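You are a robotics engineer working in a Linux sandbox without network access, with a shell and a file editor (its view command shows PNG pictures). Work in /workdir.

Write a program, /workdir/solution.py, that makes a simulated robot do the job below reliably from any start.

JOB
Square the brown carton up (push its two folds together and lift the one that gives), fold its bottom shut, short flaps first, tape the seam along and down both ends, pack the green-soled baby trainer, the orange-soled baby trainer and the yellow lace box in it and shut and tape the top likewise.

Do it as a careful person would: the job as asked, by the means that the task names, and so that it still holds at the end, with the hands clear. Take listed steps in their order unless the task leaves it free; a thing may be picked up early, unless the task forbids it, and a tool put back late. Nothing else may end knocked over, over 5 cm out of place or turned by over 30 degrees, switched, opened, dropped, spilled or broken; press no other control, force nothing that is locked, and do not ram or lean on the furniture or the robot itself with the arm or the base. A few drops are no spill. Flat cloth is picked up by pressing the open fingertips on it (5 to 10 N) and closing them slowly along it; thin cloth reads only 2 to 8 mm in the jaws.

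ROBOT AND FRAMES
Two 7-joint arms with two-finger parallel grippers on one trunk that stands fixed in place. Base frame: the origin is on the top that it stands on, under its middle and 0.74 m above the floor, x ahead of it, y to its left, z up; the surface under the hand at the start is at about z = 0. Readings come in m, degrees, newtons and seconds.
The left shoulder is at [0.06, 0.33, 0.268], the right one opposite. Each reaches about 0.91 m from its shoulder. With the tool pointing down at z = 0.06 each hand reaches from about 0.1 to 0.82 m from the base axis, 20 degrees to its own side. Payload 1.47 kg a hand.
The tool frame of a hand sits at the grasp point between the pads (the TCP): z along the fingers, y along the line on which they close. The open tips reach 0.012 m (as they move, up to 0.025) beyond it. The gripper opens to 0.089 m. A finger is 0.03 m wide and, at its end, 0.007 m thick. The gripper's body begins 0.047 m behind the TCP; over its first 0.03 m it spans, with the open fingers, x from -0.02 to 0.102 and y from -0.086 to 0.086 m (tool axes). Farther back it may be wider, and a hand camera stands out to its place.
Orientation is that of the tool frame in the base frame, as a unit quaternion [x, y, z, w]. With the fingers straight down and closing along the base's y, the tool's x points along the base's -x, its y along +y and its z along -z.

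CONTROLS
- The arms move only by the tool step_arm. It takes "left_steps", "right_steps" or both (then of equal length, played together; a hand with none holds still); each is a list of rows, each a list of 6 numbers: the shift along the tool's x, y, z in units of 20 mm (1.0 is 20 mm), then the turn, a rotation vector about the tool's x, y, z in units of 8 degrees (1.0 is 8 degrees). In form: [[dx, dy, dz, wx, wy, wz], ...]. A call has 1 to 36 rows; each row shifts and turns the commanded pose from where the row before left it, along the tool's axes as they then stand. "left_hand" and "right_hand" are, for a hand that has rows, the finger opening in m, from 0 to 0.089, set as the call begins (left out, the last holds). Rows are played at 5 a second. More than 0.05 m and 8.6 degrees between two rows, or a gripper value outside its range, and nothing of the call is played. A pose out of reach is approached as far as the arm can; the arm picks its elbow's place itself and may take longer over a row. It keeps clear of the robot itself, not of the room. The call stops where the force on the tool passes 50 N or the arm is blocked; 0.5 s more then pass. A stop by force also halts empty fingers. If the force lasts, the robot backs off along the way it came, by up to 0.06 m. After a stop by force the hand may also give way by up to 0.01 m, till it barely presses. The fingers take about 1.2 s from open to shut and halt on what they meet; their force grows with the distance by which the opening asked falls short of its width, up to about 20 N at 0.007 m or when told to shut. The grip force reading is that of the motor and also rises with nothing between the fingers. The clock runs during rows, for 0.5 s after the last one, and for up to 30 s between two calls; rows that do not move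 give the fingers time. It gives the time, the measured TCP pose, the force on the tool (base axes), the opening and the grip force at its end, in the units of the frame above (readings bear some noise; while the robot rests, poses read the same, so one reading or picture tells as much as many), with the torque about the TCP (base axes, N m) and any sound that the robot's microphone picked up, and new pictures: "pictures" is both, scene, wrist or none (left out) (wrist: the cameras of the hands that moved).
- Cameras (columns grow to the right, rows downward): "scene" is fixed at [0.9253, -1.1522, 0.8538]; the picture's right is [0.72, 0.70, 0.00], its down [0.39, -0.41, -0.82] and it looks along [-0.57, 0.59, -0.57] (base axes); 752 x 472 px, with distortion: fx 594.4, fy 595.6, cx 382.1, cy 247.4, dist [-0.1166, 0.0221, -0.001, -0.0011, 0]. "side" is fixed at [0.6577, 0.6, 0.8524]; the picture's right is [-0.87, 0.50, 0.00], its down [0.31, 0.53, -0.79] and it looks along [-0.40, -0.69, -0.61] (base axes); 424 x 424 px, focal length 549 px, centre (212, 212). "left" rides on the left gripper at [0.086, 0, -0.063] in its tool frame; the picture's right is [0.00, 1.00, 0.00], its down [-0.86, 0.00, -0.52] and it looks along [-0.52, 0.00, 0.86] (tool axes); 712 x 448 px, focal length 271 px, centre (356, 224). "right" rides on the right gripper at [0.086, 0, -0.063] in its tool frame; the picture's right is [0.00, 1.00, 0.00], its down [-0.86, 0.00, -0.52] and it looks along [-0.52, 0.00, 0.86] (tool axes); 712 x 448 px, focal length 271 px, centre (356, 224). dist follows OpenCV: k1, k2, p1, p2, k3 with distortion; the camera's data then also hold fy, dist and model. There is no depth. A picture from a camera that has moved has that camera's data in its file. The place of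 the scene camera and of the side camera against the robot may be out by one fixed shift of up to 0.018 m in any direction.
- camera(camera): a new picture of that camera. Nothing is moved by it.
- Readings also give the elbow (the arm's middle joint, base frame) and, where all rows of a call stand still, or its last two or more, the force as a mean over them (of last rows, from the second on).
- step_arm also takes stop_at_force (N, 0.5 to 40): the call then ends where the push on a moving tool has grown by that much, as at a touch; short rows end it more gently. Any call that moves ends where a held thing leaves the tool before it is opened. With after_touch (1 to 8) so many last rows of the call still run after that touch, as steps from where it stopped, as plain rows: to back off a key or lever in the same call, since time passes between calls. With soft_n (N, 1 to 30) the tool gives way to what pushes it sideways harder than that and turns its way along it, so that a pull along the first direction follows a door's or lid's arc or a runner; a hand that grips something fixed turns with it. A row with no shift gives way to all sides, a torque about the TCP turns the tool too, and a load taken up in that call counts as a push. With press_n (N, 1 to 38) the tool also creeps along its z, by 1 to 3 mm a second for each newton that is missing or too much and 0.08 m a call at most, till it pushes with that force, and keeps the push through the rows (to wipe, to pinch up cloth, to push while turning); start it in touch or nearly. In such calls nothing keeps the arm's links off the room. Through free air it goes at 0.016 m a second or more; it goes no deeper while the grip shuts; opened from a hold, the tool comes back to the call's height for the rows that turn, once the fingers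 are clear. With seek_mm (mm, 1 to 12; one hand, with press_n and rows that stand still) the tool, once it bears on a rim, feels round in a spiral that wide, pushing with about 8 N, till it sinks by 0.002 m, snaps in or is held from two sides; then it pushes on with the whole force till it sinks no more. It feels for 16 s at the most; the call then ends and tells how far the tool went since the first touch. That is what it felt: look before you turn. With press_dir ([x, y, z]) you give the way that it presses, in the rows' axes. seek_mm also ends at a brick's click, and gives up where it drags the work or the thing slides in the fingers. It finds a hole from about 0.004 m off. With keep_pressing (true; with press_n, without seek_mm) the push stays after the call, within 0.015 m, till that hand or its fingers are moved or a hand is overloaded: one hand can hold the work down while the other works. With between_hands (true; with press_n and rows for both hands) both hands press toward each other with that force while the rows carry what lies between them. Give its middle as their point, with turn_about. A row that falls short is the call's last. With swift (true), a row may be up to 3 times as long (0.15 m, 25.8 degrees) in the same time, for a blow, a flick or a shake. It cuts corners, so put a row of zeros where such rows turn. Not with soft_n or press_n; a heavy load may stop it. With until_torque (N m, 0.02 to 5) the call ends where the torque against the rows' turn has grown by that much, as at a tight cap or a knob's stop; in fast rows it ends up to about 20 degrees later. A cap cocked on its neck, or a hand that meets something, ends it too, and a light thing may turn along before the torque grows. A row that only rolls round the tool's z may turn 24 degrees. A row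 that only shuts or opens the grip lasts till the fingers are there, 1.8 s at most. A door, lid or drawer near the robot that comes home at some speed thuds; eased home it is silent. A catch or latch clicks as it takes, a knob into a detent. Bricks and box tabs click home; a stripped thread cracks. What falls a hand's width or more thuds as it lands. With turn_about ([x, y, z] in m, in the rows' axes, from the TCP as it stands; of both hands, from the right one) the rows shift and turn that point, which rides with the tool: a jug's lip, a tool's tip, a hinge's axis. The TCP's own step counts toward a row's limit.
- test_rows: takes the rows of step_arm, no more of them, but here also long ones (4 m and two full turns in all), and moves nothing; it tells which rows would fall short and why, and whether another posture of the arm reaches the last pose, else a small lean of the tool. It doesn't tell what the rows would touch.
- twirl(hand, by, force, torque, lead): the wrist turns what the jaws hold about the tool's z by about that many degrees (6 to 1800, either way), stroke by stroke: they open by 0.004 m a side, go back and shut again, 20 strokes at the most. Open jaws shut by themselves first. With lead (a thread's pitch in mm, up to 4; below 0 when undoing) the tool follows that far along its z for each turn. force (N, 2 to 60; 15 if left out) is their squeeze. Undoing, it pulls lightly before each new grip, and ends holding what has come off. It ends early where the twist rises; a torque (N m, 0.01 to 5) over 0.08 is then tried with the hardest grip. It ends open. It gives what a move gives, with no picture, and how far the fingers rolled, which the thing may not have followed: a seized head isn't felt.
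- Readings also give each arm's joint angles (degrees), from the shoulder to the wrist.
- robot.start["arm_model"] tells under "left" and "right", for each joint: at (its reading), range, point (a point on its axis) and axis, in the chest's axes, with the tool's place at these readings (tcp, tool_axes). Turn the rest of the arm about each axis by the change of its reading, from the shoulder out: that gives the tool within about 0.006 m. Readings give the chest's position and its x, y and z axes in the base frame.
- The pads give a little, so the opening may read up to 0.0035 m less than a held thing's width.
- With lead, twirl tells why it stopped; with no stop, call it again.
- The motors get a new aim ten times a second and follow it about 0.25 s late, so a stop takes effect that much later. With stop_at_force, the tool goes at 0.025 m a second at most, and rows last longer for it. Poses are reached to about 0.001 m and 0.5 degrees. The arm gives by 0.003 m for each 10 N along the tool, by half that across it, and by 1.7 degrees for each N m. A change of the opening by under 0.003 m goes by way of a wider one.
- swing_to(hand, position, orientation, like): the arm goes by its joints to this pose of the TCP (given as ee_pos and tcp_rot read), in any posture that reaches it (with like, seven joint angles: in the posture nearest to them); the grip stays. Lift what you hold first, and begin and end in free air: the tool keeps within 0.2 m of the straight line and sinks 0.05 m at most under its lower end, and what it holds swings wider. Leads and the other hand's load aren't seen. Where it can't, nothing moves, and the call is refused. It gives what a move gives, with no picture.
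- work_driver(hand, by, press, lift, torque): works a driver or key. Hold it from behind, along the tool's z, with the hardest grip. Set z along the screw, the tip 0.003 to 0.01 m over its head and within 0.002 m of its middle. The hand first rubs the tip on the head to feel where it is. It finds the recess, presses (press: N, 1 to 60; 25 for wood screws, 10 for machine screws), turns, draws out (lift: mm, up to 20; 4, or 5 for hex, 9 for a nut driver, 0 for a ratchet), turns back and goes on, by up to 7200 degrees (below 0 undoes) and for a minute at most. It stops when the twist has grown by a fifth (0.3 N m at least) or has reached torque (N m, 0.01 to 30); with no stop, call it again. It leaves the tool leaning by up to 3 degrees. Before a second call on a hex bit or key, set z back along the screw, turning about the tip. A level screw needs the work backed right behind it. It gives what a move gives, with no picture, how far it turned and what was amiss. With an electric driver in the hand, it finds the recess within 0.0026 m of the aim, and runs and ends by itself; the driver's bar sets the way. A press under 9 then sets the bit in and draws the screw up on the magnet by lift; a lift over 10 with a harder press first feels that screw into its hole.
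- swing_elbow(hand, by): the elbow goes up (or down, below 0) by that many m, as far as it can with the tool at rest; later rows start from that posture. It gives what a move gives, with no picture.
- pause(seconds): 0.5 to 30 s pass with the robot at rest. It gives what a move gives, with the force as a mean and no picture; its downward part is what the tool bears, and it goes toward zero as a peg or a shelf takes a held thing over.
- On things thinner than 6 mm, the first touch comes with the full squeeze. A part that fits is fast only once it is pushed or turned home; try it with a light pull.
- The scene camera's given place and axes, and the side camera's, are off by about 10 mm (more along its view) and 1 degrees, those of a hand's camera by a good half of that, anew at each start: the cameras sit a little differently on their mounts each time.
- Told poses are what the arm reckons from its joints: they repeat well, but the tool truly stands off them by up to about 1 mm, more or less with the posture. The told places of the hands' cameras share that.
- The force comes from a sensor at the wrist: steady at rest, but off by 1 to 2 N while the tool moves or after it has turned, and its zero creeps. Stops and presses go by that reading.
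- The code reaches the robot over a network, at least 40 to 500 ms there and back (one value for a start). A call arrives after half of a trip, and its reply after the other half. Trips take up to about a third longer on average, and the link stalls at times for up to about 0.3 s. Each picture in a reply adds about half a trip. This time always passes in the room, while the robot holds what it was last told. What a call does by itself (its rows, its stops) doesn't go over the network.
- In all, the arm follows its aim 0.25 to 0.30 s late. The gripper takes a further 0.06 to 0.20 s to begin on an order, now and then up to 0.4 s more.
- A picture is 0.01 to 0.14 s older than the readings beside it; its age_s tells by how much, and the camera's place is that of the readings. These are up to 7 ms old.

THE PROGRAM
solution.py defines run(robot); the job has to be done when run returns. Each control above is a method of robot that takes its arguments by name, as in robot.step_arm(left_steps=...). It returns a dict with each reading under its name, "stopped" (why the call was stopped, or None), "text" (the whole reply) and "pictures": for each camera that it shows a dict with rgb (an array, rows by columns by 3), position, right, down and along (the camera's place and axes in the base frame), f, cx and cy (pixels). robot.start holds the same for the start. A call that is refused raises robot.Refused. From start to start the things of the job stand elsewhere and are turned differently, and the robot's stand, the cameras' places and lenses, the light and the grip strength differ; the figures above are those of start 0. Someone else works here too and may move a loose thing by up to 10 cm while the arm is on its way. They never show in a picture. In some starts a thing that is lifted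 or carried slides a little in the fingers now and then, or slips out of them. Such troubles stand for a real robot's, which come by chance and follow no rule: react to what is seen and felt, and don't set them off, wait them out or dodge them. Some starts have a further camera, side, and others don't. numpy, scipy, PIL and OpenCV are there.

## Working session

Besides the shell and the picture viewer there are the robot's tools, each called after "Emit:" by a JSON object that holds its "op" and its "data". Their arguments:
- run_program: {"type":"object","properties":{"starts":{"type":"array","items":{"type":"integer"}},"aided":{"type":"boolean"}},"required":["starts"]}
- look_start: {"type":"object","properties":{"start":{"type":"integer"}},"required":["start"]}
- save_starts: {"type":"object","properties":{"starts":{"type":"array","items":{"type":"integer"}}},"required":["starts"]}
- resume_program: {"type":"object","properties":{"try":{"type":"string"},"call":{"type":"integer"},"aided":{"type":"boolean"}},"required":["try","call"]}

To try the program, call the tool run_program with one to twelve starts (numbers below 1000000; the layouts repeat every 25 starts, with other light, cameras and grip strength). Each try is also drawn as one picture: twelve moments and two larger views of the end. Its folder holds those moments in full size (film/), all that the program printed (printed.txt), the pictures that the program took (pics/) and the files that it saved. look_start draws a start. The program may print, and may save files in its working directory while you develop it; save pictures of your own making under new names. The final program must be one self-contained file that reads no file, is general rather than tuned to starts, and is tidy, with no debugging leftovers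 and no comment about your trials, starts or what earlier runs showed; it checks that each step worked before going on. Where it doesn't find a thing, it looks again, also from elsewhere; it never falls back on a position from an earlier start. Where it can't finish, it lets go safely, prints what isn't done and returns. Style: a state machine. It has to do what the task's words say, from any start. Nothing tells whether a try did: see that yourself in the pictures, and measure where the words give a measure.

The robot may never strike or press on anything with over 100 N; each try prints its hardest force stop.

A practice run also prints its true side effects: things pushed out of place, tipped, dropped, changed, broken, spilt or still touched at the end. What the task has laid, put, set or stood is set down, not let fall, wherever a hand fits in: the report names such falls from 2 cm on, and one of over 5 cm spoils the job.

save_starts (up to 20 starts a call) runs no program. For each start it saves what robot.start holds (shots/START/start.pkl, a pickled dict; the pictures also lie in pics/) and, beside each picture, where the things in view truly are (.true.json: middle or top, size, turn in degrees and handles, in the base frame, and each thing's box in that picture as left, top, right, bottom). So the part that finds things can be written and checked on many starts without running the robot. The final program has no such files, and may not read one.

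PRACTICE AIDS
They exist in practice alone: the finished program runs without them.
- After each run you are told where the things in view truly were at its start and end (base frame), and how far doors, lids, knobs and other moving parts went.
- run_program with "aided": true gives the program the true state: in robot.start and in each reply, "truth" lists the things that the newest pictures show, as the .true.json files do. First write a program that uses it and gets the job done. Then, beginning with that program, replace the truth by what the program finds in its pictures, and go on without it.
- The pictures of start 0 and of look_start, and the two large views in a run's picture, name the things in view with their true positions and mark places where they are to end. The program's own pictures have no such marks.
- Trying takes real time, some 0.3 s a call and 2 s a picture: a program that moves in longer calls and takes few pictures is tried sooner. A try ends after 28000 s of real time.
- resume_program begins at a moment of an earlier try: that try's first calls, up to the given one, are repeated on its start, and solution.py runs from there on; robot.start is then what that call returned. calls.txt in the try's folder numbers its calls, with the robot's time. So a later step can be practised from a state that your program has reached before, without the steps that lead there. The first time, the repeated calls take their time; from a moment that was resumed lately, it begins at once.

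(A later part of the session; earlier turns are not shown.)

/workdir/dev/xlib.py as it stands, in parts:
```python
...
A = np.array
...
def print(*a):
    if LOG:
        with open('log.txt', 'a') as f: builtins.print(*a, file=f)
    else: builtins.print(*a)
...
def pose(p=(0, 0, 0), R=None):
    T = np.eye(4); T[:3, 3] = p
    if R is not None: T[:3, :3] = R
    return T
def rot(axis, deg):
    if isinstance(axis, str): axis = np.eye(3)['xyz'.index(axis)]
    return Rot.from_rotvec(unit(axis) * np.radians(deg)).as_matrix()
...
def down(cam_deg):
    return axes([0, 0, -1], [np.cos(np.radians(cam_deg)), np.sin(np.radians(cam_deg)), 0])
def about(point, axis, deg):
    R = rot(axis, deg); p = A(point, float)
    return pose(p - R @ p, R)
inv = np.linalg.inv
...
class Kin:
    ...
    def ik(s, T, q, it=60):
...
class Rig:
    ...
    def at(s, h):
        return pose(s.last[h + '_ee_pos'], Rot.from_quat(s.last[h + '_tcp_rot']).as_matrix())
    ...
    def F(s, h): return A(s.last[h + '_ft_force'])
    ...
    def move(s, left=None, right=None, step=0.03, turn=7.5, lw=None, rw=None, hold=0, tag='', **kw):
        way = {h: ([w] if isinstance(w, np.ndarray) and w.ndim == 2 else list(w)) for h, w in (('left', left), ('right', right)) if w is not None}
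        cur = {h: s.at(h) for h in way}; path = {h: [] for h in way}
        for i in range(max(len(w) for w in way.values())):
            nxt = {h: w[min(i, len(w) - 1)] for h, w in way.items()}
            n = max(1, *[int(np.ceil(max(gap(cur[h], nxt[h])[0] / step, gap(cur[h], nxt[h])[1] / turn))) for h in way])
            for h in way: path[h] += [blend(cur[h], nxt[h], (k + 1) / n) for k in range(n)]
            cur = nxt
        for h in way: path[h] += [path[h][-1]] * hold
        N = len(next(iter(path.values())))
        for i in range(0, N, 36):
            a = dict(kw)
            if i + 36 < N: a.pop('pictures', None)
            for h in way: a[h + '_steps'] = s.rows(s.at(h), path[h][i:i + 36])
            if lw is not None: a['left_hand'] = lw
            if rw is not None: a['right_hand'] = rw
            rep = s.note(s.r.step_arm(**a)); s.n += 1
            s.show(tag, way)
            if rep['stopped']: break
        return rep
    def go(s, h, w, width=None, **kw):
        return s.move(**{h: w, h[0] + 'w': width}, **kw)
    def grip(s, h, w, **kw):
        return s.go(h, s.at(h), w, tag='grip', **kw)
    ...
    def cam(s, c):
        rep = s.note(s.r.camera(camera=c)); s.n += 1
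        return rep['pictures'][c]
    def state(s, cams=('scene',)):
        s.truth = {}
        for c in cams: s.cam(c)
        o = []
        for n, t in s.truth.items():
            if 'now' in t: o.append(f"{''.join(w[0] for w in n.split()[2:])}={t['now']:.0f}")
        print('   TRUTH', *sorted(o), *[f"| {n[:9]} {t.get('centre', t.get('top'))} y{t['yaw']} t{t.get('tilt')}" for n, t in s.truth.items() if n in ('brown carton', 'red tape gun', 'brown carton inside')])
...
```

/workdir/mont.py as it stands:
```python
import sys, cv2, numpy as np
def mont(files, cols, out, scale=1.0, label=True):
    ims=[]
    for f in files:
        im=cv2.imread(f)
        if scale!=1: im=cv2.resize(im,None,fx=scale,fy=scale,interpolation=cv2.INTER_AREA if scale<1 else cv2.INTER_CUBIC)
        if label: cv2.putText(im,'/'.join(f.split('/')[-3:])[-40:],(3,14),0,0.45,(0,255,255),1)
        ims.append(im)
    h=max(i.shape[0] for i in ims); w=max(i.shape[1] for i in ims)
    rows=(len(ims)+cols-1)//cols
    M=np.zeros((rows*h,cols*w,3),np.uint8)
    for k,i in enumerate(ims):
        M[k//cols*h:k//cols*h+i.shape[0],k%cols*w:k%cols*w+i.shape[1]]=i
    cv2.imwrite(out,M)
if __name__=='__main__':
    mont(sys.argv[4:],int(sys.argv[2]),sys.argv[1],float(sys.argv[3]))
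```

View /workdir/tmp/a.png

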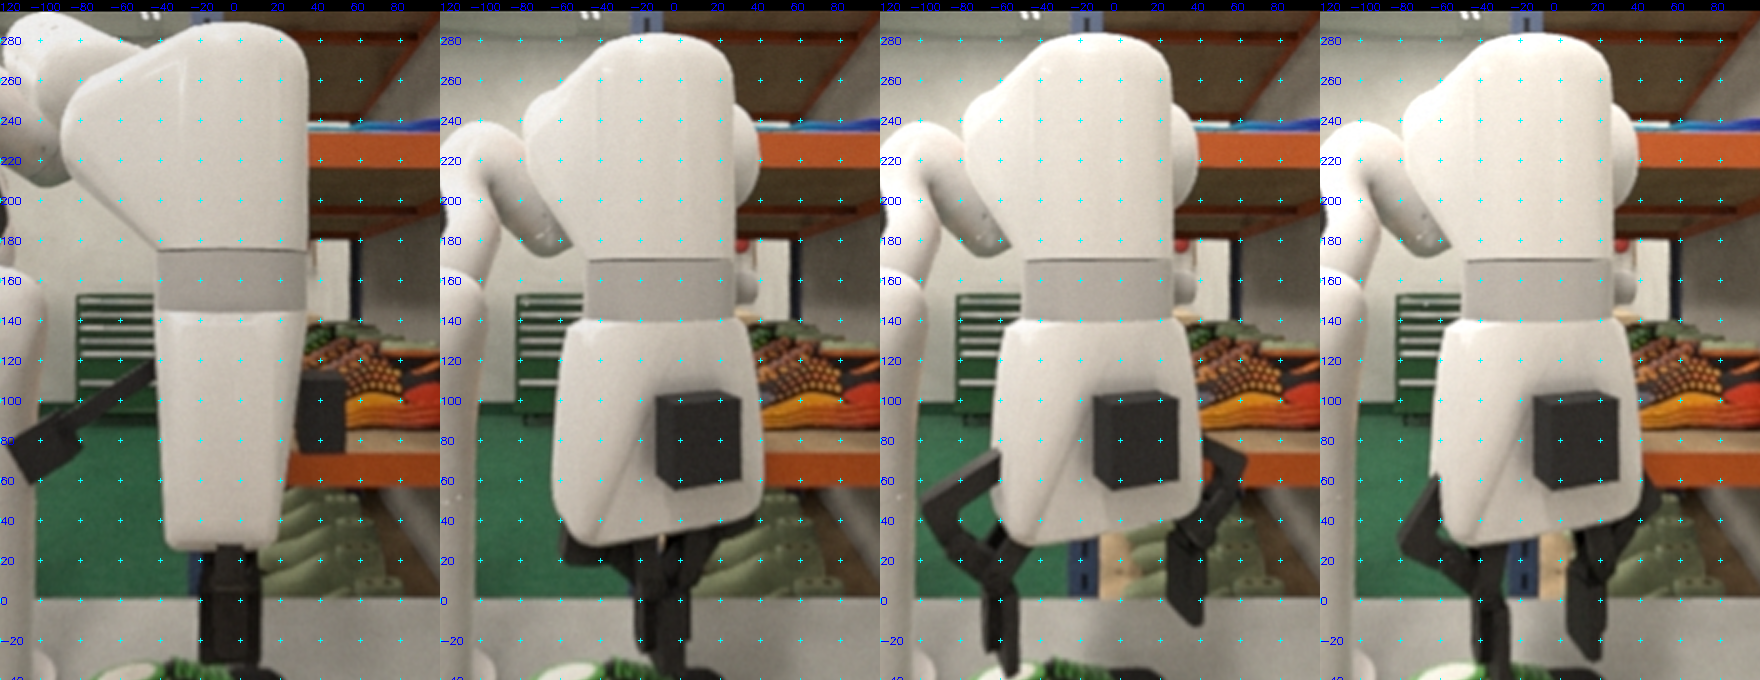

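```bash
cd /workdir && cat >> dev/xlib.py <<'E'
def posture(g, h, T, q3=0):
    kin = KINS[h]; s = 1 if h == 'right' else -1
    w = T[:3, 3] - 0.247 * T[:3, 2] - kin.pt[0]
    az = np.degrees(np.arctan2(w[1], w[0])) * s
    best = None
    for q7 in (-120, 0, 120):
        for d3 in (0, -50, 50):
            for q5, q6 in ((0, 40), (90, 40), (-90, 40), (0, -40)):
                q, ok = kin.ik(T, [az - q3 - d3, -15, q3 + d3, 140, q5, q6, q7])
                if not ok: continue
                mid = kin.lim.mean(1); half = (kin.lim[:, 1] - kin.lim[:, 0]) / 2
                c = (((q - mid) / half) ** 4).sum() + ((q[2] - q3) / 100) ** 2
                if best is None or c < best[0]: best = (c, q)
    return best and best[1]
def swing(g, h, T, q3=0):
    q = posture(g, h, T, q3); print('   like', q)
    g.swing(h, T, q); print('   got ', g.q(h))
def model(s):
    return dict(at=[0] * 7, range=[[-175, 175], [-116, 118], [-175, 175], [-3, 181], [-175, 175], [-95, 178], [-175, 175]],
        point=[[x, -0.33 * s, z] for x, z in ((.06, .268), (.06, .268), (.06, .561), (.1125, .561), (.035, .9035), (.035, .9035), (-.041, 1.0005))],
        axis=[[0, 0, s], [0, 1, 0]] * 3 + [[0, 0, s]], tcp=[-.041, -0.33 * s, 1.1504], tool_axes=[[-1, 0, 0], [0, -1, 0], [0, 0, 1]])
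KINS = {'right': Kin(model(1), 0), 'left': Kin(model(-1), 0)}
def pt(T, *p): return (T @ np.r_[A(p).ravel(), 1])[:3]
def up(T, z): return pose([0, 0, z]) @ T
def tip(p, R, d=0.025): return pose(A(p) - d * R[:, 2], R)
E
cat > dev/e3.py <<'E'
def run(robot):
    g = Rig(robot)
    C = pose([0.239, -0.058, 0], rot('z', -88.4))
    S = pose([0.247, 0.154, 0.028], down(-23))
    g.move(left=pose([0.33, 0.2, 0.33], down(180)), right=pose([0.33, -0.3, 0.36], down(180)))
    swing(g, 'left', up(S, 0.25))
    g.go('left', S); g.grip('left', 0.0)
    P = pose([0.36, 0.27, 0.03], down(-90))
    g.go('left', [up(S, 0.1)], hold=3)
    g.go('left', [up(P, 0.1), P]); g.grip('left', 0.075)
    LA = C @ tip([-0.122, 0, 0.006], rot('y', -36) @ down(90))
    g.go('left', [up(P, 0.15), up(LA, 0.1)])
    g.grip('left', 0)
    g.go('left', LA)
    RB = lambda a, d=0: C @ tip([0.11 + 0.152 * np.cos(np.radians(a)) + 0.015 + d, 0, max(0.002, 0.15 * np.sin(np.radians(a)) - 0.008)], down(0), 0.012)
    swing(g, 'right', up(RB(0, 0.01), 0.3))
    g.go('right', RB(0, 0.01), pictures='wrist')
    g.go('right', RB(0, -0.02), stop_at_force=6, step=0.002)
    d = (inv(C) @ g.at('right'))[0, 3] - (inv(C) @ RB(0))[0, 3]; print('d', d)
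    g.state(['scene', 'left'])
    g.go('right', [RB(a, d) for a in range(4, 31, 2)]); g.state()
    g.go('right', [RB(a, d) for a in range(33, 61, 3)], hold=3); g.state()
    g.go('right', [RB(a, d) for a in range(63, 91, 3)], hold=3); g.state(['scene', 'left'])
    g.go('right', [RB(a, d) for a in range(87, 50, -3)], hold=3); g.state(['scene', 'right'])
    robot.pause(seconds=10); g.state(['scene', 'side'])
E
./mk e3
```

```text
(no output)
```

Emit:
{"op": "run_program", "data": {"starts": [9], "aided": true}}

```text
start 9: the program ran to its end; ended at 72 s after 28 calls; force stops 0; side effects: pk carton left is still touched; pk carton back bottom is still touched; pk carton right bottom is still touched; picture: runs/006_start9/film.png
truly, at the start (base frame, m): brown carton middle [0.239, -0.058, 0.002], turned -88.0 degrees; green-soled baby trainer middle [0.224, 0.294, 0.029], turned -66.0 degrees; brown carton inside top [0.199, -0.059, 0.079], turned -88.0 degrees; orange-soled baby trainer middle [0.247, 0.154, 0.029], turned 67.0 degrees; yellow lace box middle [0.06, 0.138, 0.013], turned -124.0 degrees; leaflet middle [0.474, -0.144, 0.133], turned -93.0 degrees; notebook middle [0.501, 0.295, 0.007], turned -10.0 degrees; brown carton back top flap middle [0.327, -0.206, 0.011], turned to 0.0 degrees (shut 90.0, open 0.0); brown carton front top flap middle [0.322, -0.056, 0.002], turned to 0.0 degrees (shut 90.0, open 0.0); brown carton left top flap middle [0.318, -0.021, 0.008], turned to 0.0 degrees (shut 90.0, open 0.0); brown carton right top flap middle [0.324, -0.241, 0.004], turned to -0.0 degrees (shut 90.0, open 0.0); brown carton back wall middle [0.243, -0.208, 0.011], turned to 178.0 degrees (shut 90.0, open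 0.0); brown carton left wall middle [0.238, -0.023, 0.008], turned to 2.0 degrees (shut 90.0, open 0.0); brown carton right wall middle [0.244, -0.243, 0.004], turned to 2.0 degrees (shut 90.0, open 0.0); brown carton back bottom flap middle [0.159, -0.21, 0.011], turned to 0.0 degrees (shut 90.0, open 0.0); brown carton front bottom flap middle [0.155, -0.061, 0.002], turned to 0.0 degrees (shut 90.0, open 0.0)
truly, at the end (base frame, m): brown carton middle [0.243, -0.035, 0.002], turned -90.0 degrees; green-soled baby trainer middle [0.224, 0.294, 0.029], turned -66.0 degrees; brown carton inside top [0.204, -0.034, 0.079], turned -90.0 degrees; orange-soled baby trainer middle [0.359, 0.269, 0.029], turned 1.0 degrees; yellow lace box middle [0.06, 0.138, 0.013], turned -124.0 degrees; brown carton left wall middle [0.243, 0.002, 0.023], turned to 13.0 degrees (shut 90.0, open 0.0); brown carton right wall middle [0.243, -0.219, 0.021], turned to 13.0 degrees (shut 90.0, open 0.0); brown carton left bottom flap middle [0.163, 0.003, 0.024], turned to -1.3 degrees (shut 90.0, open 0.0); brown carton back wall middle [0.243, -0.181, 0.041], turned to 167.0 degrees (shut 90.0, open 0.0); brown carton left top flap middle [0.323, 0.002, 0.023], turned to 0.0 degrees (shut 90.0, open 0.0); brown carton right top flap middle [0.322, -0.219, 0.021], turned to 0.7 degrees (shut 90.0, open 0.0); brown carton right bottom flap middle [0.163, -0.219, 0.02], turned to -1.8 degrees (shut 90.0, open 0.0); brown carton back top flap middle [0.326, -0.181, 0.041], turned to -0.1 degrees (shut 90.0, open 0.0); brown carton back bottom flap middle [0.159, -0.181, 0.039], turned to 2.8 degrees (shut 90.0, open 0.0); brown carton front bottom flap middle [0.159, -0.035, 0.003],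 turned to 1.1 degrees (shut 90.0, open 0.0); brown carton front top flap middle [0.327, -0.035, 0.003], turned to 0.0 degrees (shut 90.0, open 0.0)
truly, parts that move: brown carton back top flap turns from 90 (shut) to 0 (open) degrees: 0 at the start, -0.1 to 0 on the way, -0.1 at the end; brown carton front top flap turns from 90 (shut) to 0 (open) degrees: 0 at the start, 0 to 0 on the way, 0 at the end; brown carton left top flap turns from 90 (shut) to 0 (open) degrees: 0 at the start, 0 to 0 on the way, 0 at the end; brown carton right top flap turns from 90 (shut) to 0 (open) degrees: -0 at the start, -0 to 0.7 on the way, 0.7 at the end; brown carton back wall turns from 90 (shut) to 0 (open) degrees: 178 at the start, 167 to 178 on the way, 167 at the end; brown carton left wall turns from 90 (shut) to 0 (open) degrees: 2 at the start, 2 to 13 on the way, 13 at the end; brown carton right wall turns from 90 (shut) to 0 (open) degrees: 2 at the start, 2 to 13 on the way, 13 at the end; brown carton back bottom flap turns from 90 (shut) to 0 (open) degrees: 0 at the start, 0 to 4.3 on the way, 2.8 at the end
```

```bash
cd /workdir && cat > last <<'E'
#!/bin/bash
# usage: last [scale] [cols] [pattern]  : log of newest run and montage of its pictures
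cd /workdir; d=$(ls -d runs/* | tail -1); echo $d; cut -c1-${W:-230} $d/log.txt | tail -${N:-60}
python3 mont.py tmp/m.png ${2:-3} ${1:-0.7} $(ls $d/pics/*${3}.png | grep -v /000_ | tail -${P:-12})
E
chmod +x last; ./last
```

```text
runs/006_start9
[1]  t=2.7 | l p=[0.3298 0.1993 0.3303] F=[-0.1, 0.2, -0.4] M=[-0.03, -0.02, 0.0] w=0.0887 g=0.1 | r p=[ 0.329  -0.3002  0.3602] F=[-0.3, 0.1, -0.5] M=[-0.02, -0.05, 0.0] w=0.0887 g=0.1  
   like [ 40.1305 -45.0636   2.2648 145.7103   1.6276  79.3337  18.433 ]
[2] swing t=6.7 | l p=[0.2472 0.154  0.2785] F=[0.2, 1.1, 0.7] M=[-0.23, -0.13, 0.12] w=0.0887 g=0.1  
   got  [ 38.7 -45.3   3.3 145.8   2.3  79.3  17.7]
[3]  t=9.3 | l p=[0.2458 0.1546 0.0281] F=[-0.7, 1.2, 1.0] M=[-0.25, -0.27, 0.14] w=0.0887 g=0.1  
[4] grip t=11.7 | l p=[0.2455 0.1543 0.028 ] F=[-0.7, 1.1, 0.6] M=[-0.2, -0.27, 0.13] w=0.0517 g=19.9  
[5]  t=13.9 | l p=[0.2476 0.1539 0.1278] F=[-0.5, 1.2, -0.4] M=[-0.23, -0.23, 0.13] w=0.0517 g=19.5  
[6]  t=17.3 | l p=[0.3602 0.2708 0.0308] F=[-0.6, 0.9, -0.5] M=[-0.18, -0.21, 0.09] w=0.0517 g=19.4  
[7] grip t=18.7 | l p=[0.3597 0.271  0.0301] F=[-0.4, 1.2, 0.3] M=[-0.23, -0.18, 0.09] w=0.0745 g=0.0  
[8]  t=23.8 | l p=[0.2352 0.0782 0.1263] F=[-0.5, 1.4, 0.1] M=[-0.21, -0.22, 0.19] w=0.0745 g=0.2  
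[9] grip t=25.8 | l p=[0.2354 0.0781 0.1266] F=[-1.0, 0.8, 0.6] M=[-0.09, -0.27, 0.24] w=0.0 g=15.2  
[10]  t=27.4 | l p=[0.2358 0.0789 0.0257] F=[-0.4, 1.4, 0.4] M=[-0.17, -0.19, 0.19] w=0.0 g=15.3  
   like [-21.3215 -60.4877   8.8129 145.6679   7.6783  94.487   72.0586]
[11] swing t=33.1 | r p=[ 0.2468 -0.3449  0.3137] F=[-1.3, 0.1, -0.3] M=[-0.03, -0.18, 0.01] w=0.0887 g=0.1  
   got  [-21.8 -60.3   9.1 145.6   7.9  94.6  71.8]
[12]  t=37.3 | r p=[ 0.2475 -0.3459  0.0141] F=[-0.9, 0.3, 0.0] M=[-0.05, -0.12, 0.01] w=0.0887 g=0.1  
[13]  t=42.1 | r p=[ 0.248  -0.3169  0.0137] F=[0.0, -1.0, 0.1] M=[0.05, -0.01, 0.03] w=0.0887 g=0.1 STOP:stopped in row 16 (right hand): the force on the tool changed by as much as was asked; the commanded pose now lies on the ro
d -0.01794964646754016
   TRUTH bbf=0 btf=0 bw=178 fbf=0 ftf=0 lbf=0 ltf=0 lw=2 rbf=-0 rtf=-0 rw=2 | brown car [0.203, -0.044, 0.079] y-89.0 tNone | brown car [0.242, -0.043, 0.002] y-89.0 t0
[16]  t=46.5 | r p=[ 0.245  -0.2973  0.0798] F=[-0.1, -0.2, 0.0] M=[0.03, -0.01, 0.0] w=0.0887 g=0.1  
   TRUTH bbf=4 btf=-0 bw=168 fbf=1 ftf=-0 lbf=-1 ltf=0 lw=12 rbf=-4 rtf=1 rw=12 | brown car [0.243, -0.035, 0.004] y-90.0 t1 | brown car [0.203, -0.034, 0.081] y-90.0 tNone
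[18]  t=50.4 | r p=[ 0.2443 -0.2405  0.1333] F=[0.2, 0.2, 0.0] M=[-0.03, 0.03, -0.01] w=0.0887 g=0.1  
   TRUTH bbf=4 btf=-0 bw=168 fbf=1 ftf=-0 lbf=-1 ltf=0 lw=12 rbf=-4 rtf=1 rw=12 | brown car [0.243, -0.035, 0.004] y-90.0 t1 | brown car [0.203, -0.034, 0.08] y-90.0 tNone
[20]  t=54.2 | r p=[ 0.2415 -0.1647  0.154 ] F=[0.6, 0.1, 0.1] M=[-0.02, 0.09, -0.01] w=0.0887 g=0.1  
   TRUTH bbf=3 btf=-0 bw=167 fbf=1 ftf=-0 lbf=-1 ltf=0 lw=13 rbf=-2 rtf=1 rw=13 | brown car [0.243, -0.035, 0.003] y-90.0 t1 | brown car [0.204, -0.034, 0.08] y-90.0 tNone
[23]  t=59.0 | r p=[ 0.2447 -0.2608  0.1211] F=[0.2, 0.1, 0.2] M=[-0.01, 0.04, 0.0] w=0.0887 g=0.0  
   TRUTH bbf=3 btf=-0 bw=167 fbf=1 ftf=-0 lbf=-1 ltf=0 lw=13 rbf=-2 rtf=1 rw=13 | brown car [0.243, -0.035, 0.003] y-90.0 t0 | brown car [0.204, -0.034, 0.079] y-90.0 tNone
   TRUTH bbf=3 btf=-0 bw=167 fbf=1 ftf=0 lbf=-1 ltf=0 lw=13 rbf=-2 rtf=1 rw=13 | brown car [0.243, -0.035, 0.002] y-90.0 t0 | brown car [0.204, -0.034, 0.079] y-90.0 tNone
```

View /workdir/tmp/m.png

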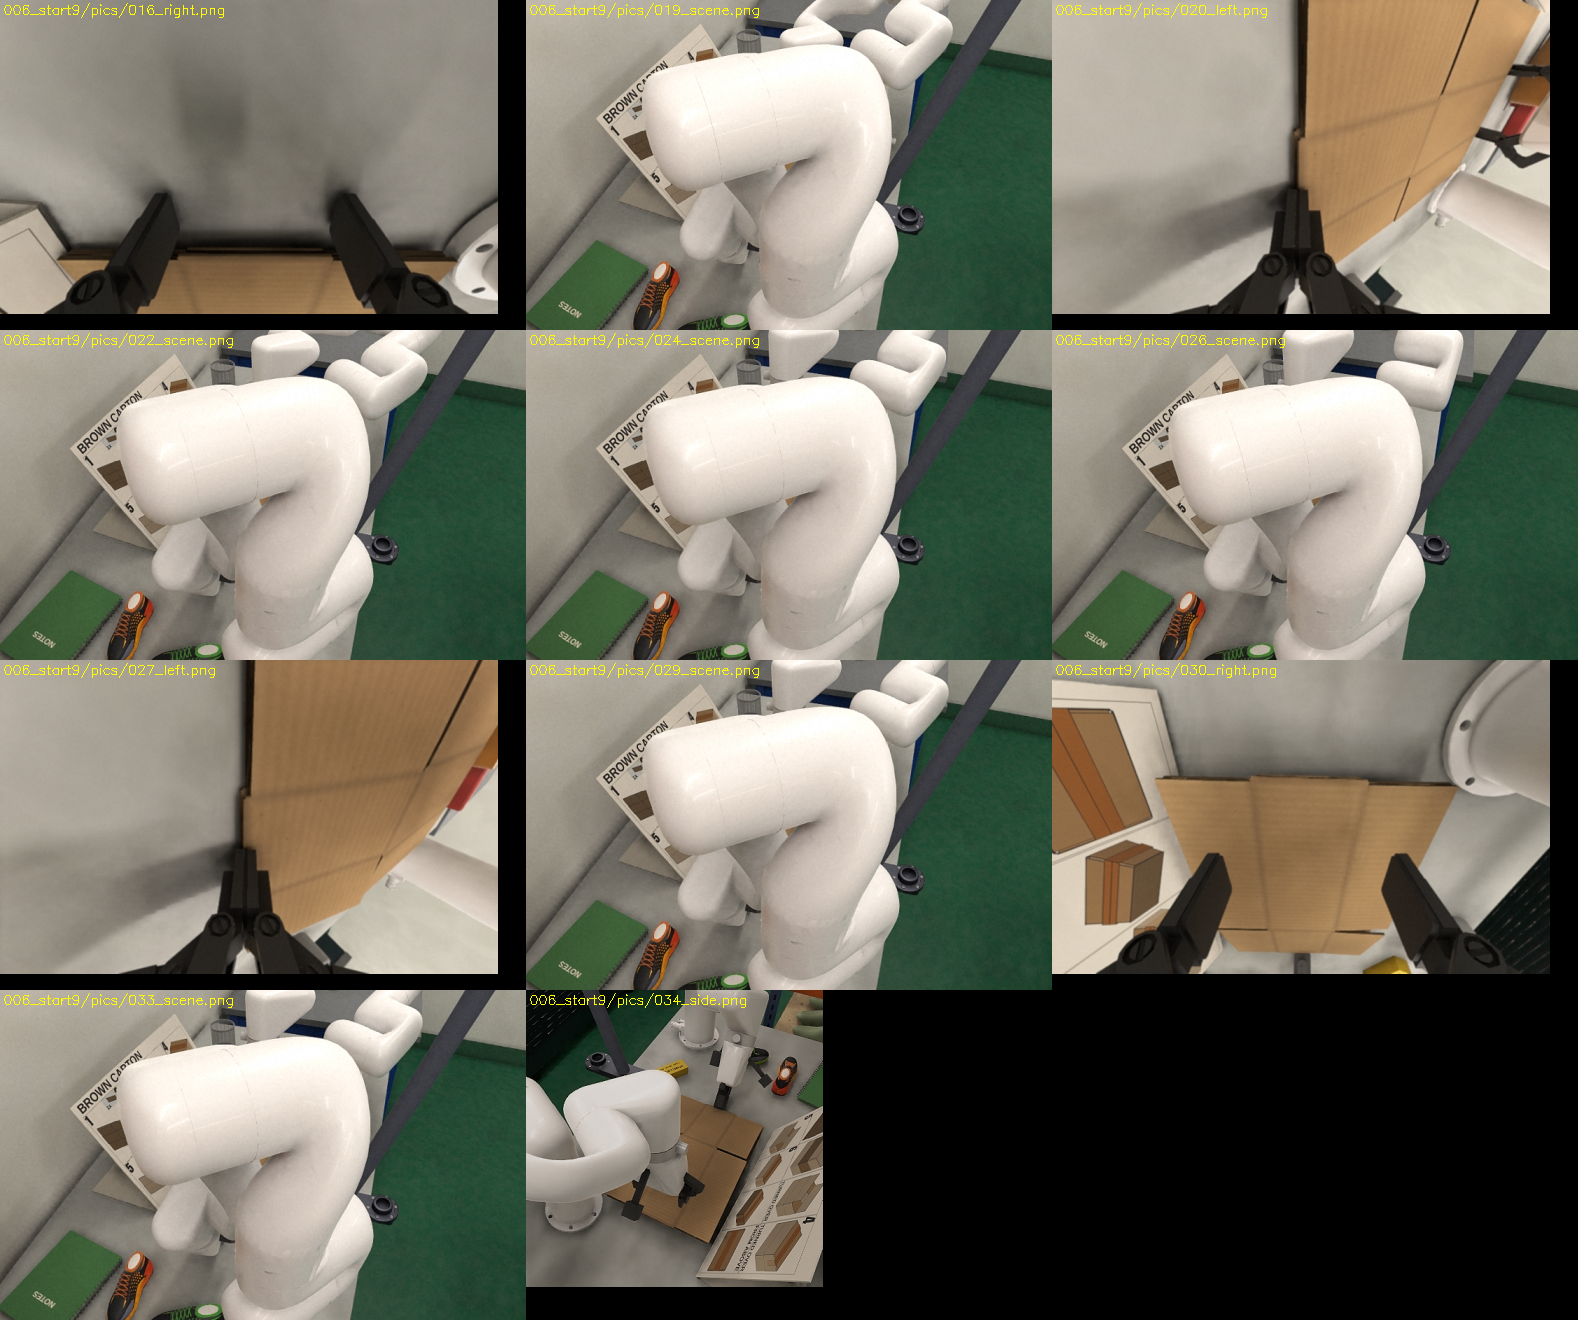

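```bash
cd /workdir && cat > dev/e4.py <<'E'
def run(robot):
    g = Rig(robot)
    C0 = pose([0.239, -0.058, 0], rot('z', -88.4))
    C = pose([0.239, -0.01, 0], rot('z', -90))
    LA = lambda t: C @ about([-0.11, 0, 0.001], 'y', -t) @ tip([-0.125, 0, 0.001 + 0.03 * np.sin(np.radians(t)) * 0], down(180), 0.012)
    g.go('left', pose([0.24, 0.1, 0.2], down(0)), 0.06)
    g.go('left', up(LA(0), 0.2)); print(g.q('left'))
    g.go('left', up(LA(0), 0.02))
    g.go('left', up(LA(0), -0.01), stop_at_force=3, step=0.002)
    RB = lambda a, d=0: C @ tip([0.11 + 0.152 * np.cos(np.radians(a)) + 0.015 + d, 0, max(0.002, 0.15 * np.sin(np.radians(a)) - 0.008)], down(0), 0.02)
    swing(g, 'right', up(RB(0, 0.06), 0.3))
    g.go('right', RB(0, 0.06), 0.06)
    g.go('right', RB(0, 0.005), step=0.01)
    g.go('right', RB(0, -0.02), stop_at_force=8, step=0.002)
    d = (inv(C) @ g.at('right'))[0, 3] - (inv(C) @ RB(0))[0, 3] - 0.002; print('d', d)
    g.state(['side', 'left'])
    g.go('right', [RB(a, d) for a in range(4, 15, 2)], hold=3); g.state(['side'])
    g.go('right', [RB(a, d) for a in range(16, 31, 2)], hold=3); g.state(['side'])
    g.go('right', [RB(a, d) for a in range(33, 61, 3)], hold=3); g.state(['side'])
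    g.go('right', [RB(a, d + 0.02) for a in range(60, 30, -3)], hold=3); g.state(['side'])
    robot.pause(seconds=10); g.state(['side'])
E
./mk e4
```

```text
(no output)
```

Emit:
{"op": "resume_program", "data": {"try": "006_start9", "call": 8, "aided": true}}

```text
start 9: the program ran to its end; ended at 73 s after 20 calls; force stops 1, the hardest at 57 N; side effects: none; picture: runs/007_start9/film.png
truly, at the start (base frame, m): brown carton middle [0.239, -0.058, 0.002], turned -88.0 degrees; green-soled baby trainer middle [0.224, 0.294, 0.029], turned -66.0 degrees; brown carton inside top [0.199, -0.059, 0.079], turned -88.0 degrees; orange-soled baby trainer middle [0.247, 0.154, 0.029], turned 67.0 degrees; yellow lace box middle [0.06, 0.138, 0.013], turned -124.0 degrees; leaflet middle [0.474, -0.144, 0.133], turned -93.0 degrees; notebook middle [0.501, 0.295, 0.007], turned -10.0 degrees; brown carton back top flap middle [0.327, -0.206, 0.011], turned to 0.0 degrees (shut 90.0, open 0.0); brown carton front top flap middle [0.322, -0.056, 0.002], turned to 0.0 degrees (shut 90.0, open 0.0); brown carton left top flap middle [0.318, -0.021, 0.008], turned to 0.0 degrees (shut 90.0, open 0.0); brown carton right top flap middle [0.324, -0.241, 0.004], turned to -0.0 degrees (shut 90.0, open 0.0); brown carton back wall middle [0.243, -0.208, 0.011], turned to 178.0 degrees (shut 90.0, open 0.0); brown carton left wall middle [0.238, -0.023, 0.008], turned to 2.0 degrees (shut 90.0, open 0.0); brown carton right wall middle [0.244, -0.243, 0.004], turned to 2.0 degrees (shut 90.0, open 0.0); brown carton back bottom flap middle [0.159, -0.21, 0.011], turned to 0.0 degrees (shut 90.0, open 0.0); brown carton front bottom flap middle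 [0.155, -0.061, 0.002], turned to 0.0 degrees (shut 90.0, open 0.0)
truly, at the end (base frame, m): brown carton middle [0.248, 0.006, 0.002], turned -90.0 degrees; green-soled baby trainer middle [0.224, 0.294, 0.029], turned -66.0 degrees; brown carton inside top [0.208, 0.006, 0.079], turned -90.0 degrees; orange-soled baby trainer middle [0.359, 0.269, 0.029], turned 1.0 degrees; yellow lace box middle [0.06, 0.138, 0.013], turned -124.0 degrees; brown carton left wall middle [0.248, 0.041, 0.008], turned to 2.0 degrees (shut 90.0, open 0.0); brown carton left bottom flap middle [0.168, 0.041, 0.008], turned to 0.1 degrees (shut 90.0, open 0.0); brown carton left top flap middle [0.328, 0.042, 0.008], turned to 0.1 degrees (shut 90.0, open 0.0); brown carton right wall middle [0.249, -0.179, 0.004], turned to 2.0 degrees (shut 90.0, open 0.0); brown carton front bottom flap middle [0.164, 0.006, 0.002], turned to 0.3 degrees (shut 90.0, open 0.0); brown carton right bottom flap middle [0.169, -0.179, 0.004], turned to 0.1 degrees (shut 90.0, open 0.0); brown carton back wall middle [0.248, -0.144, 0.011], turned to 178.0 degrees (shut 90.0, open 0.0); brown carton front top flap middle [0.332, 0.007, 0.002], turned to -0.0 degrees (shut 90.0, open 0.0); brown carton right top flap middle [0.328, -0.178, 0.004], turned to 0.1 degrees (shut 90.0, open 0.0); brown carton back bottom flap middle [0.165, -0.144, 0.011], turned to 0.3 degrees (shut 90.0, open 0.0); brown carton back top flap middle [0.332, -0.143, 0.011], turned to 0.3 degrees (shut 90.0, open 0.0)
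truly, parts that move: brown carton back top flap turns from 90 (shut) to 0 (open) degrees: 0 at the start, 0 to 0.3 on the way, 0.3 at the end; brown carton front top flap turns from 90 (shut) to 0 (open) degrees: 0 at the start, 0 to 0 on the way, -0 at the end; brown carton left top flap turns from 90 (shut) to 0 (open) degrees: 0 at the start, 0 to 0.1 on the way, 0.1 at the end; brown carton right top flap turns from 90 (shut) to 0 (open) degrees: -0 at the start, -0 to 0.1 on the way, 0.1 at the end; brown carton back wall turns from 90 (shut) to 0 (open) degrees: 178 at the start, 178 to 178 on the way, 178 at the end; brown carton left wall turns from 90 (shut) to 0 (open) degrees: 2 at the start, 2 to 2 on the way, 2 at the end; brown carton right wall turns from 90 (shut) to 0 (open) degrees: 2 at the start, 2 to 2 on the way, 2 at the end; brown carton back bottom flap turns from 90 (shut) to 0 (open) degrees: 0 at the start, 0 to 0.3 on the way, 0.3 at the end
```

```bash
cd /workdir && ./last 0.8 4 side
```

```text
runs/007_start9
[1]  t=25.6 | l p=[0.2408 0.1005 0.2006] F=[-0.3, 0.8, 0.3] M=[-0.19, -0.21, 0.13] w=0.0595 g=0.1  
[2]  t=29.0 | l p=[0.2389 0.1141 0.2131] F=[-0.1, 1.0, -0.1] M=[-0.19, -0.13, 0.09] w=0.0595 g=0.1  
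[ -4.5 -55.2  44.1 149.9  35.6  78.6 106.4]
[3]  t=31.5 | l p=[0.2378 0.1155 0.033 ] F=[-0.9, 0.9, 0.6] M=[-0.19, -0.25, 0.1] w=0.0595 g=0.0  
[4]  t=33.9 | l p=[0.2392 0.1151 0.0215] F=[-0.5, -0.1, 1.2] M=[-0.05, -0.05, 0.0] w=0.0595 g=0.2 STOP:stopped in row 8 (left hand): the force on the tool changed by as much as was asked; the commanded pose now lies on the row's l
   like [-22.6818 -61.6532   8.5474 144.6694   7.5582  96.6578  72.2922]
[5] swing t=39.7 | r p=[ 0.2394 -0.3467  0.3223] F=[-1.3, 0.3, 0.0] M=[-0.06, -0.18, 0.01] w=0.0887 g=0.0  
   got  [-23.1 -61.7   8.8 144.6   7.8  96.7  71.9]
[6]  t=44.2 | r p=[ 0.2374 -0.347   0.0216] F=[-0.8, 0.0, -0.2] M=[-0.01, -0.1, 0.0] w=0.0598 g=0.1  
[7]  t=46.2 | r p=[ 0.2391 -0.2916  0.0226] F=[-0.4, 0.1, -0.4] M=[-0.03, -0.06, 0.0] w=0.0598 g=0.1  
[8]  t=48.8 | r p=[ 0.2395 -0.2817  0.0223] F=[0.0, -1.0, -0.2] M=[-0.01, -0.02, -0.03] w=0.0598 g=0.0 STOP:stopped in row 9 (right hand): the force on the tool changed by as much as was asked; the commanded pose now lies on the r
d -0.007300000000000027
   TRUTH bbf=0 btf=0 bw=178 fbf=0 ftf=0 lbf=0 ltf=0 lw=2 rtf=-0 | brown car [0.248, -0.007, 0.002] y-90.0 t0 | brown car [0.208, -0.007, 0.079] y-90.0 tNone | red tape  [0.241, -0.545, 0.029] y13.0 t0
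[11]  t=52.2 | r p=[ 0.2392 -0.278   0.0486] F=[0.4, -8.1, -0.1] M=[-0.16, 0.07, 0.0] w=0.0598 g=0.3  
   TRUTH bbf=0 btf=0 bw=178 fbf=0 ftf=0 lbf=0 ltf=0 lw=2 rtf=-0 | brown car [0.248, -0.004, 0.01] y-90.0 t4 | brown car [0.208, 0.001, 0.086] y-90.0 tNone | red tape  [0.241, -0.545, 0.029] y13.0 t0
[13]  t=55.6 | r p=[ 0.2411 -0.2659  0.0884] F=[0.1, -29.5, 4.7] M=[-0.49, -0.01, 0.09] w=0.0598 g=0.0  
   TRUTH bbf=0 btf=0 bw=178 fbf=0 ftf=0 lbf=0 ltf=0 lw=2 rtf=-0 | brown car [0.248, 0.004, 0.021] y-90.0 t10 | brown car [0.209, 0.017, 0.097] y-90.0 tNone | red tape  [0.241, -0.545, 0.029] y13.0 t0
[15]  t=57.4 | r p=[ 0.2402 -0.2579  0.1009] F=[0.1, -4.0, 0.3] M=[-0.13, 0.0, 0.07] w=0.0598 g=0.1 STOP:stopped in row 4 (right hand): the force on the tool passed its limit at 57 N (the readings are from after the stop); the com
   TRUTH bbf=0 btf=0 bw=178 fbf=0 ftf=0 lbf=0 ltf=0 lw=2 rtf=-0 | brown car [0.248, 0.01, 0.025] y-90.0 t12 | brown car [0.208, 0.026, 0.1] y-90.0 tNone | red tape  [0.241, -0.545, 0.029] y13.0 t0
[17]  t=61.5 | r p=[ 0.2385 -0.2741  0.0941] F=[0.1, 0.3, 0.5] M=[-0.05, 0.02, 0.01] w=0.0598 g=0.2  
   TRUTH bbf=0 btf=0 bw=178 fbf=0 ftf=-0 lbf=0 ltf=0 lw=2 rtf=0 rw=2 | brown car [0.248, 0.006, 0.002] y-90.0 t0 | brown car [0.208, 0.006, 0.079] y-90.0 tNone
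   TRUTH bbf=0 btf=0 bw=178 fbf=0 ftf=-0 lbf=0 ltf=0 lw=2 rtf=0 rw=2 | brown car [0.248, 0.006, 0.002] y-90.0 t0 | brown car [0.208, 0.006, 0.079] y-90.0 tNone
```

View /workdir/tmp/m.png

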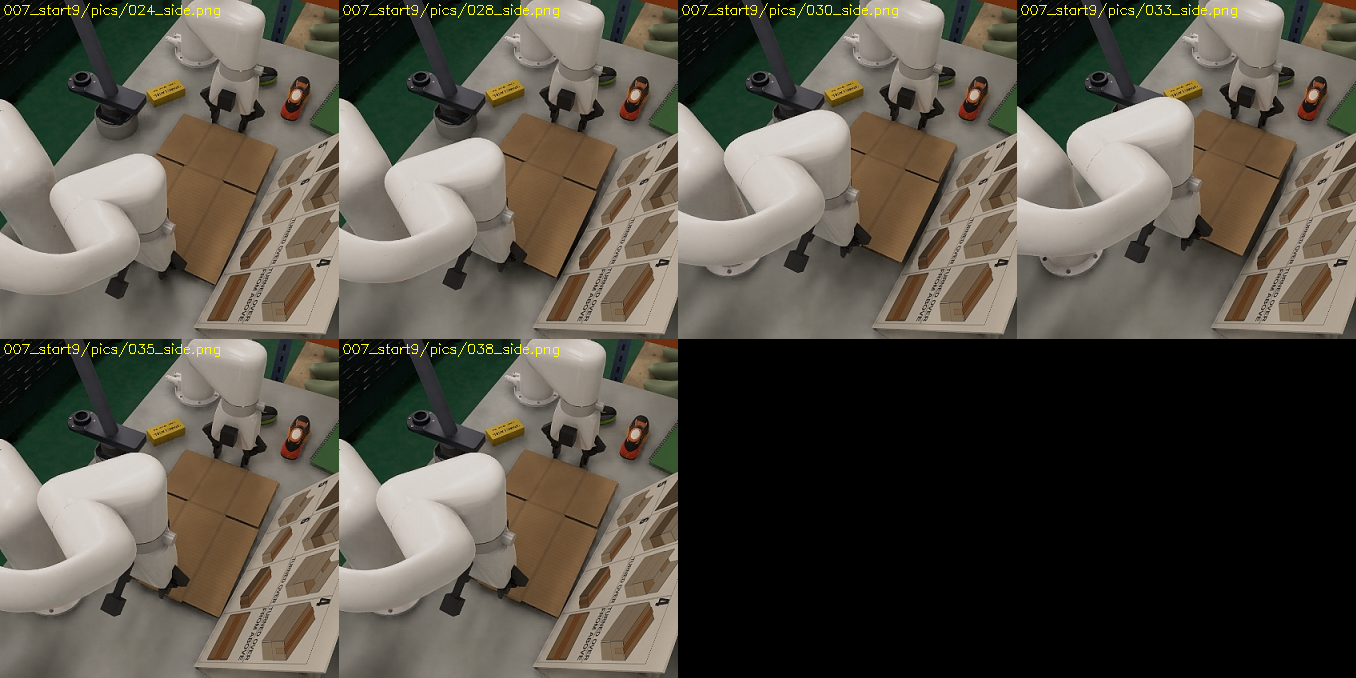

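```bash
cd /workdir && cat >> dev/xlib.py <<'E'
def brief(g, tag=''):
    L = g.last; o = []
    th = {t['name']: t for t in L.get('truth', [])}
    for n, t in th.items():
        if 'now' in t and n not in ('brown carton right wall', 'brown carton back wall'): o.append(f"{''.join(w[0] for w in n.split()[2:])}={t['now']:.0f}")
    c = th.get('brown carton')
    f = lambda v, k=1: ','.join(f'{x * k:.1f}' for x in v)
    print(f"[{g.n}] {tag}", *[f"| {h[0]} {f(L[h+'_ee_pos'], 1000)} F {f(L[h+'_ft_force'])}" for h in ('left', 'right')], '|', *sorted(x for x in o if x[-2:] not in ('=0', '-0')), c and f"{c['centre']} y{c['yaw']} t{c['tilt']}", 'STOP' if L['stopped'] else '')
E
cat > dev/e4.py <<'E'
def run(robot):
    g = Rig(robot)
    C = pose([0.239, -0.01, 0], rot('z', -90))
    LA = C @ tip([-0.112, 0, 0.006], rot('y', -36) @ down(90))
    g.go('left', up(LA, 0.1), 0); g.grip('left', 0)
    g.go('left', up(LA, 0.01))
    g.go('left', up(LA, -0.01), stop_at_force=3, step=0.002)
    g.go('left', LA)
    RB = lambda a, d=0: C @ tip([0.11 + 0.152 * np.cos(np.radians(a)) + 0.015 + d, 0, max(0.002, 0.15 * np.sin(np.radians(a)) - 0.008)], down(0), 0.02)
    swing(g, 'right', up(RB(0, 0.06), 0.3))
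    g.go('right', RB(0, 0.06), 0.06)
    g.go('right', RB(0, 0.012), step=0.01)
    g.show = lambda *a: None
    g.cam('side'); g.cam('left')
    for k in range(25):
        d = 0.012 - k * 0.0015
        g.go('right', RB(0, d), hold=2); brief(g)
        if g.F('right')[1] < -12: break
    g.cam('left'); brief(g, 'pic')
    for a in list(range(5, 30, 3)) + list(range(35, 61, 5)):
        g.go('right', RB(a, d), step=0.004, hold=2); g.cam('left'); brief(g, a)
        if g.F('right')[1] < -35: break
E
./mk e4
```

```text
(no output)
```

Emit:
{"op": "resume_program", "data": {"try": "006_start9", "call": 8, "aided": true}}

```text
start 9: the program crashed; ended at 36 s after 5 calls; force stops 0; side effects: none; picture: runs/008_start9/film.png
truly, at the start (base frame, m): brown carton middle [0.239, -0.058, 0.002], turned -88.0 degrees; green-soled baby trainer middle [0.224, 0.294, 0.029], turned -66.0 degrees; brown carton inside top [0.199, -0.059, 0.079], turned -88.0 degrees; orange-soled baby trainer middle [0.247, 0.154, 0.029], turned 67.0 degrees; yellow lace box middle [0.06, 0.138, 0.013], turned -124.0 degrees; leaflet middle [0.474, -0.144, 0.133], turned -93.0 degrees; notebook middle [0.501, 0.295, 0.007], turned -10.0 degrees; brown carton back top flap middle [0.327, -0.206, 0.011], turned to 0.0 degrees (shut 90.0, open 0.0); brown carton front top flap middle [0.322, -0.056, 0.002], turned to 0.0 degrees (shut 90.0, open 0.0); brown carton left top flap middle [0.318, -0.021, 0.008], turned to 0.0 degrees (shut 90.0, open 0.0); brown carton right top flap middle [0.324, -0.241, 0.004], turned to -0.0 degrees (shut 90.0, open 0.0); brown carton back wall middle [0.243, -0.208, 0.011], turned to 178.0 degrees (shut 90.0, open 0.0);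 brown carton left wall middle [0.238, -0.023, 0.008], turned to 2.0 degrees (shut 90.0, open 0.0); brown carton right wall middle [0.244, -0.243, 0.004], turned to 2.0 degrees (shut 90.0, open 0.0); brown carton back bottom flap middle [0.159, -0.21, 0.011], turned to 0.0 degrees (shut 90.0, open 0.0); brown carton front bottom flap middle [0.155, -0.061, 0.002], turned to 0.0 degrees (shut 90.0, open 0.0)
truly, at the end (base frame, m): green-soled baby trainer middle [0.224, 0.294, 0.029], turned -66.0 degrees; brown carton inside top [0.199, -0.059, 0.079], turned -88.0 degrees; orange-soled baby trainer middle [0.359, 0.269, 0.029], turned 1.0 degrees; yellow lace box middle [0.06, 0.138, 0.013], turned -124.0 degrees; brown carton left wall middle [0.238, -0.023, 0.008], turned to 2.0 degrees (shut 90.0, open 0.0); brown carton left top flap middle [0.318, -0.021, 0.008], turned to 0.0 degrees (shut 90.0, open 0.0); brown carton left bottom flap middle [0.158, -0.025, 0.008], turned to 0.0 degrees (shut 90.0, open 0.0); brown carton front top flap middle [0.322, -0.056, 0.002], turned to 0.0 degrees (shut 90.0, open 0.0); brown carton front bottom flap middle [0.155, -0.061, 0.002], turned to 0.0 degrees (shut 90.0, open 0.0); brown carton back wall middle [0.243, -0.208, 0.011], turned to 178.0 degrees (shut 90.0, open 0.0); brown carton back top flap middle [0.327, -0.206, 0.011], turned to 0.0 degrees (shut 90.0, open 0.0); brown carton back bottom flap middle [0.159, -0.21, 0.011], turned to 0.0 degrees (shut 90.0, open 0.0); leaflet middle [0.474, -0.144, 0.133], turned -93.0 degrees; notebook middle [0.501, 0.295, 0.007], turned -10.0 degrees; brown carton right wall middle [0.244, -0.243, 0.004], turned to 2.0 degrees (shut 90.0, open 0.0); brown carton right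 top flap middle [0.324, -0.241, 0.004], turned to -0.0 degrees (shut 90.0, open 0.0)
truly, parts that move: brown carton back top flap turns from 90 (shut) to 0 (open) degrees: 0 at the start, 0 to 0 on the way, 0 at the end; brown carton front top flap turns from 90 (shut) to 0 (open) degrees: 0 at the start, 0 to 0 on the way, 0 at the end; brown carton left top flap turns from 90 (shut) to 0 (open) degrees: 0 at the start, 0 to 0 on the way, 0 at the end; brown carton right top flap turns from 90 (shut) to 0 (open) degrees: -0 at the start, -0 to -0 on the way, -0 at the end; brown carton back wall turns from 90 (shut) to 0 (open) degrees: 178 at the start, 178 to 178 on the way, 178 at the end; brown carton left wall turns from 90 (shut) to 0 (open) degrees: 2 at the start, 2 to 2 on the way, 2 at the end; brown carton right wall turns from 90 (shut) to 0 (open) degrees: 2 at the start, 2 to 2 on the way, 2 at the end; brown carton back bottom flap turns from 90 (shut) to 0 (open) degrees: 0 at the start, 0 to 0 on the way, 0 at the end
Traceback (most recent call last):
  File "solution.py", line 181, in run
    g.go('left', up(LA, -0.01), stop_at_force=3, step=0.002)
    ~~~~^^^^^^^^^^^^^^^^^^^^^^^^^^^^^^^^^^^^^^^^^^^^^^^^^^^^
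  File "solution.py", line 113, in go
    return s.move(**{h: w, h[0] + 'w': width}, **kw)
           ~~~~~~^^^^^^^^^^^^^^^^^^^^^^^^^^^^^^^^^^^
  File "solution.py", line 108, in move
    rep = s.note(s.r.step_arm(**a)); s.n += 1
                 ~~~~~~~~~~~~^^^^^
Refused: row 1 steps farther than a row can; nothing moved
```

```bash
cd /workdir && P=16 ./last 0.5 4 left
```

```text
runs/008_start9
[1]  t=25.3 | l p=[0.2364 0.0917 0.1261] F=[-1.1, 1.1, 0.6] M=[-0.13, -0.28, 0.25] w=0.0 g=11.6  left hand out of reach, approached as far as the arm can: row 1 (row 1: the arm would meet the robot's body; short by 0.006 m and 0.0
[2] grip t=26.3 | l p=[0.2364 0.0918 0.1261] F=[-0.7, 0.8, 0.6] M=[-0.09, -0.24, 0.22] w=0.0 g=15.7  
[3]  t=27.3 | l p=[0.2363 0.0914 0.1249] F=[-0.7, 1.0, 0.8] M=[-0.09, -0.23, 0.22] w=0.0 g=15.5  left hand out of reach, approached as far as the arm can: row 1 (row 1: the arm would meet the robot's body; short by 0.022 m and 0.0
[4]  t=35.3 | l p=[0.2368 0.0943 0.1138] F=[0.2, 0.3, -0.7] M=[-0.09, 0.01, -0.01] w=0.0 g=15.6  ls: cannot access 'runs/008_start9/pics/*left.png': No such file or directory
Traceback (most recent call last):
  File "/workdir/mont.py", line 16, in <module>
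    mont(sys.argv[4:],int(sys.argv[2]),sys.argv[1],float(sys.argv[3]))
    ~~~~^^^^^^^^^^^^^^^^^^^^^^^^^^^^^^^^^^^^^^^^^^^^^^^^^^^^^^^^^^^^^^
  File "/workdir/mont.py", line 9, in mont
    h=max(i.shape[0] for i in ims); w=max(i.shape[1] for i in ims)
ValueError: max() iterable argument is empty
```

```bash
cd /workdir && sed -i 's/C = pose(\[0.239, -0.01, 0\]/C = pose([0.243, -0.028, 0]/; s/-36) @ down/-28) @ down/; s/RB(0, 0.06)/RB(0, 0.045)/g' dev/e4.py && sed -i "s/    g.go('left', up(LA, 0.1), 0); g.grip('left', 0)/    g.go('left', up(LA, 0.1), 0); g.grip('left', 0); print(g.q('left'))/" dev/e4.py && sed -i "s/            if rep\['stopped'\]: break/            if rep['stopped'] or 'out of reach' in rep['text']: break/" dev/xlib.py && ./mk e4
```

```text
(no output)
```

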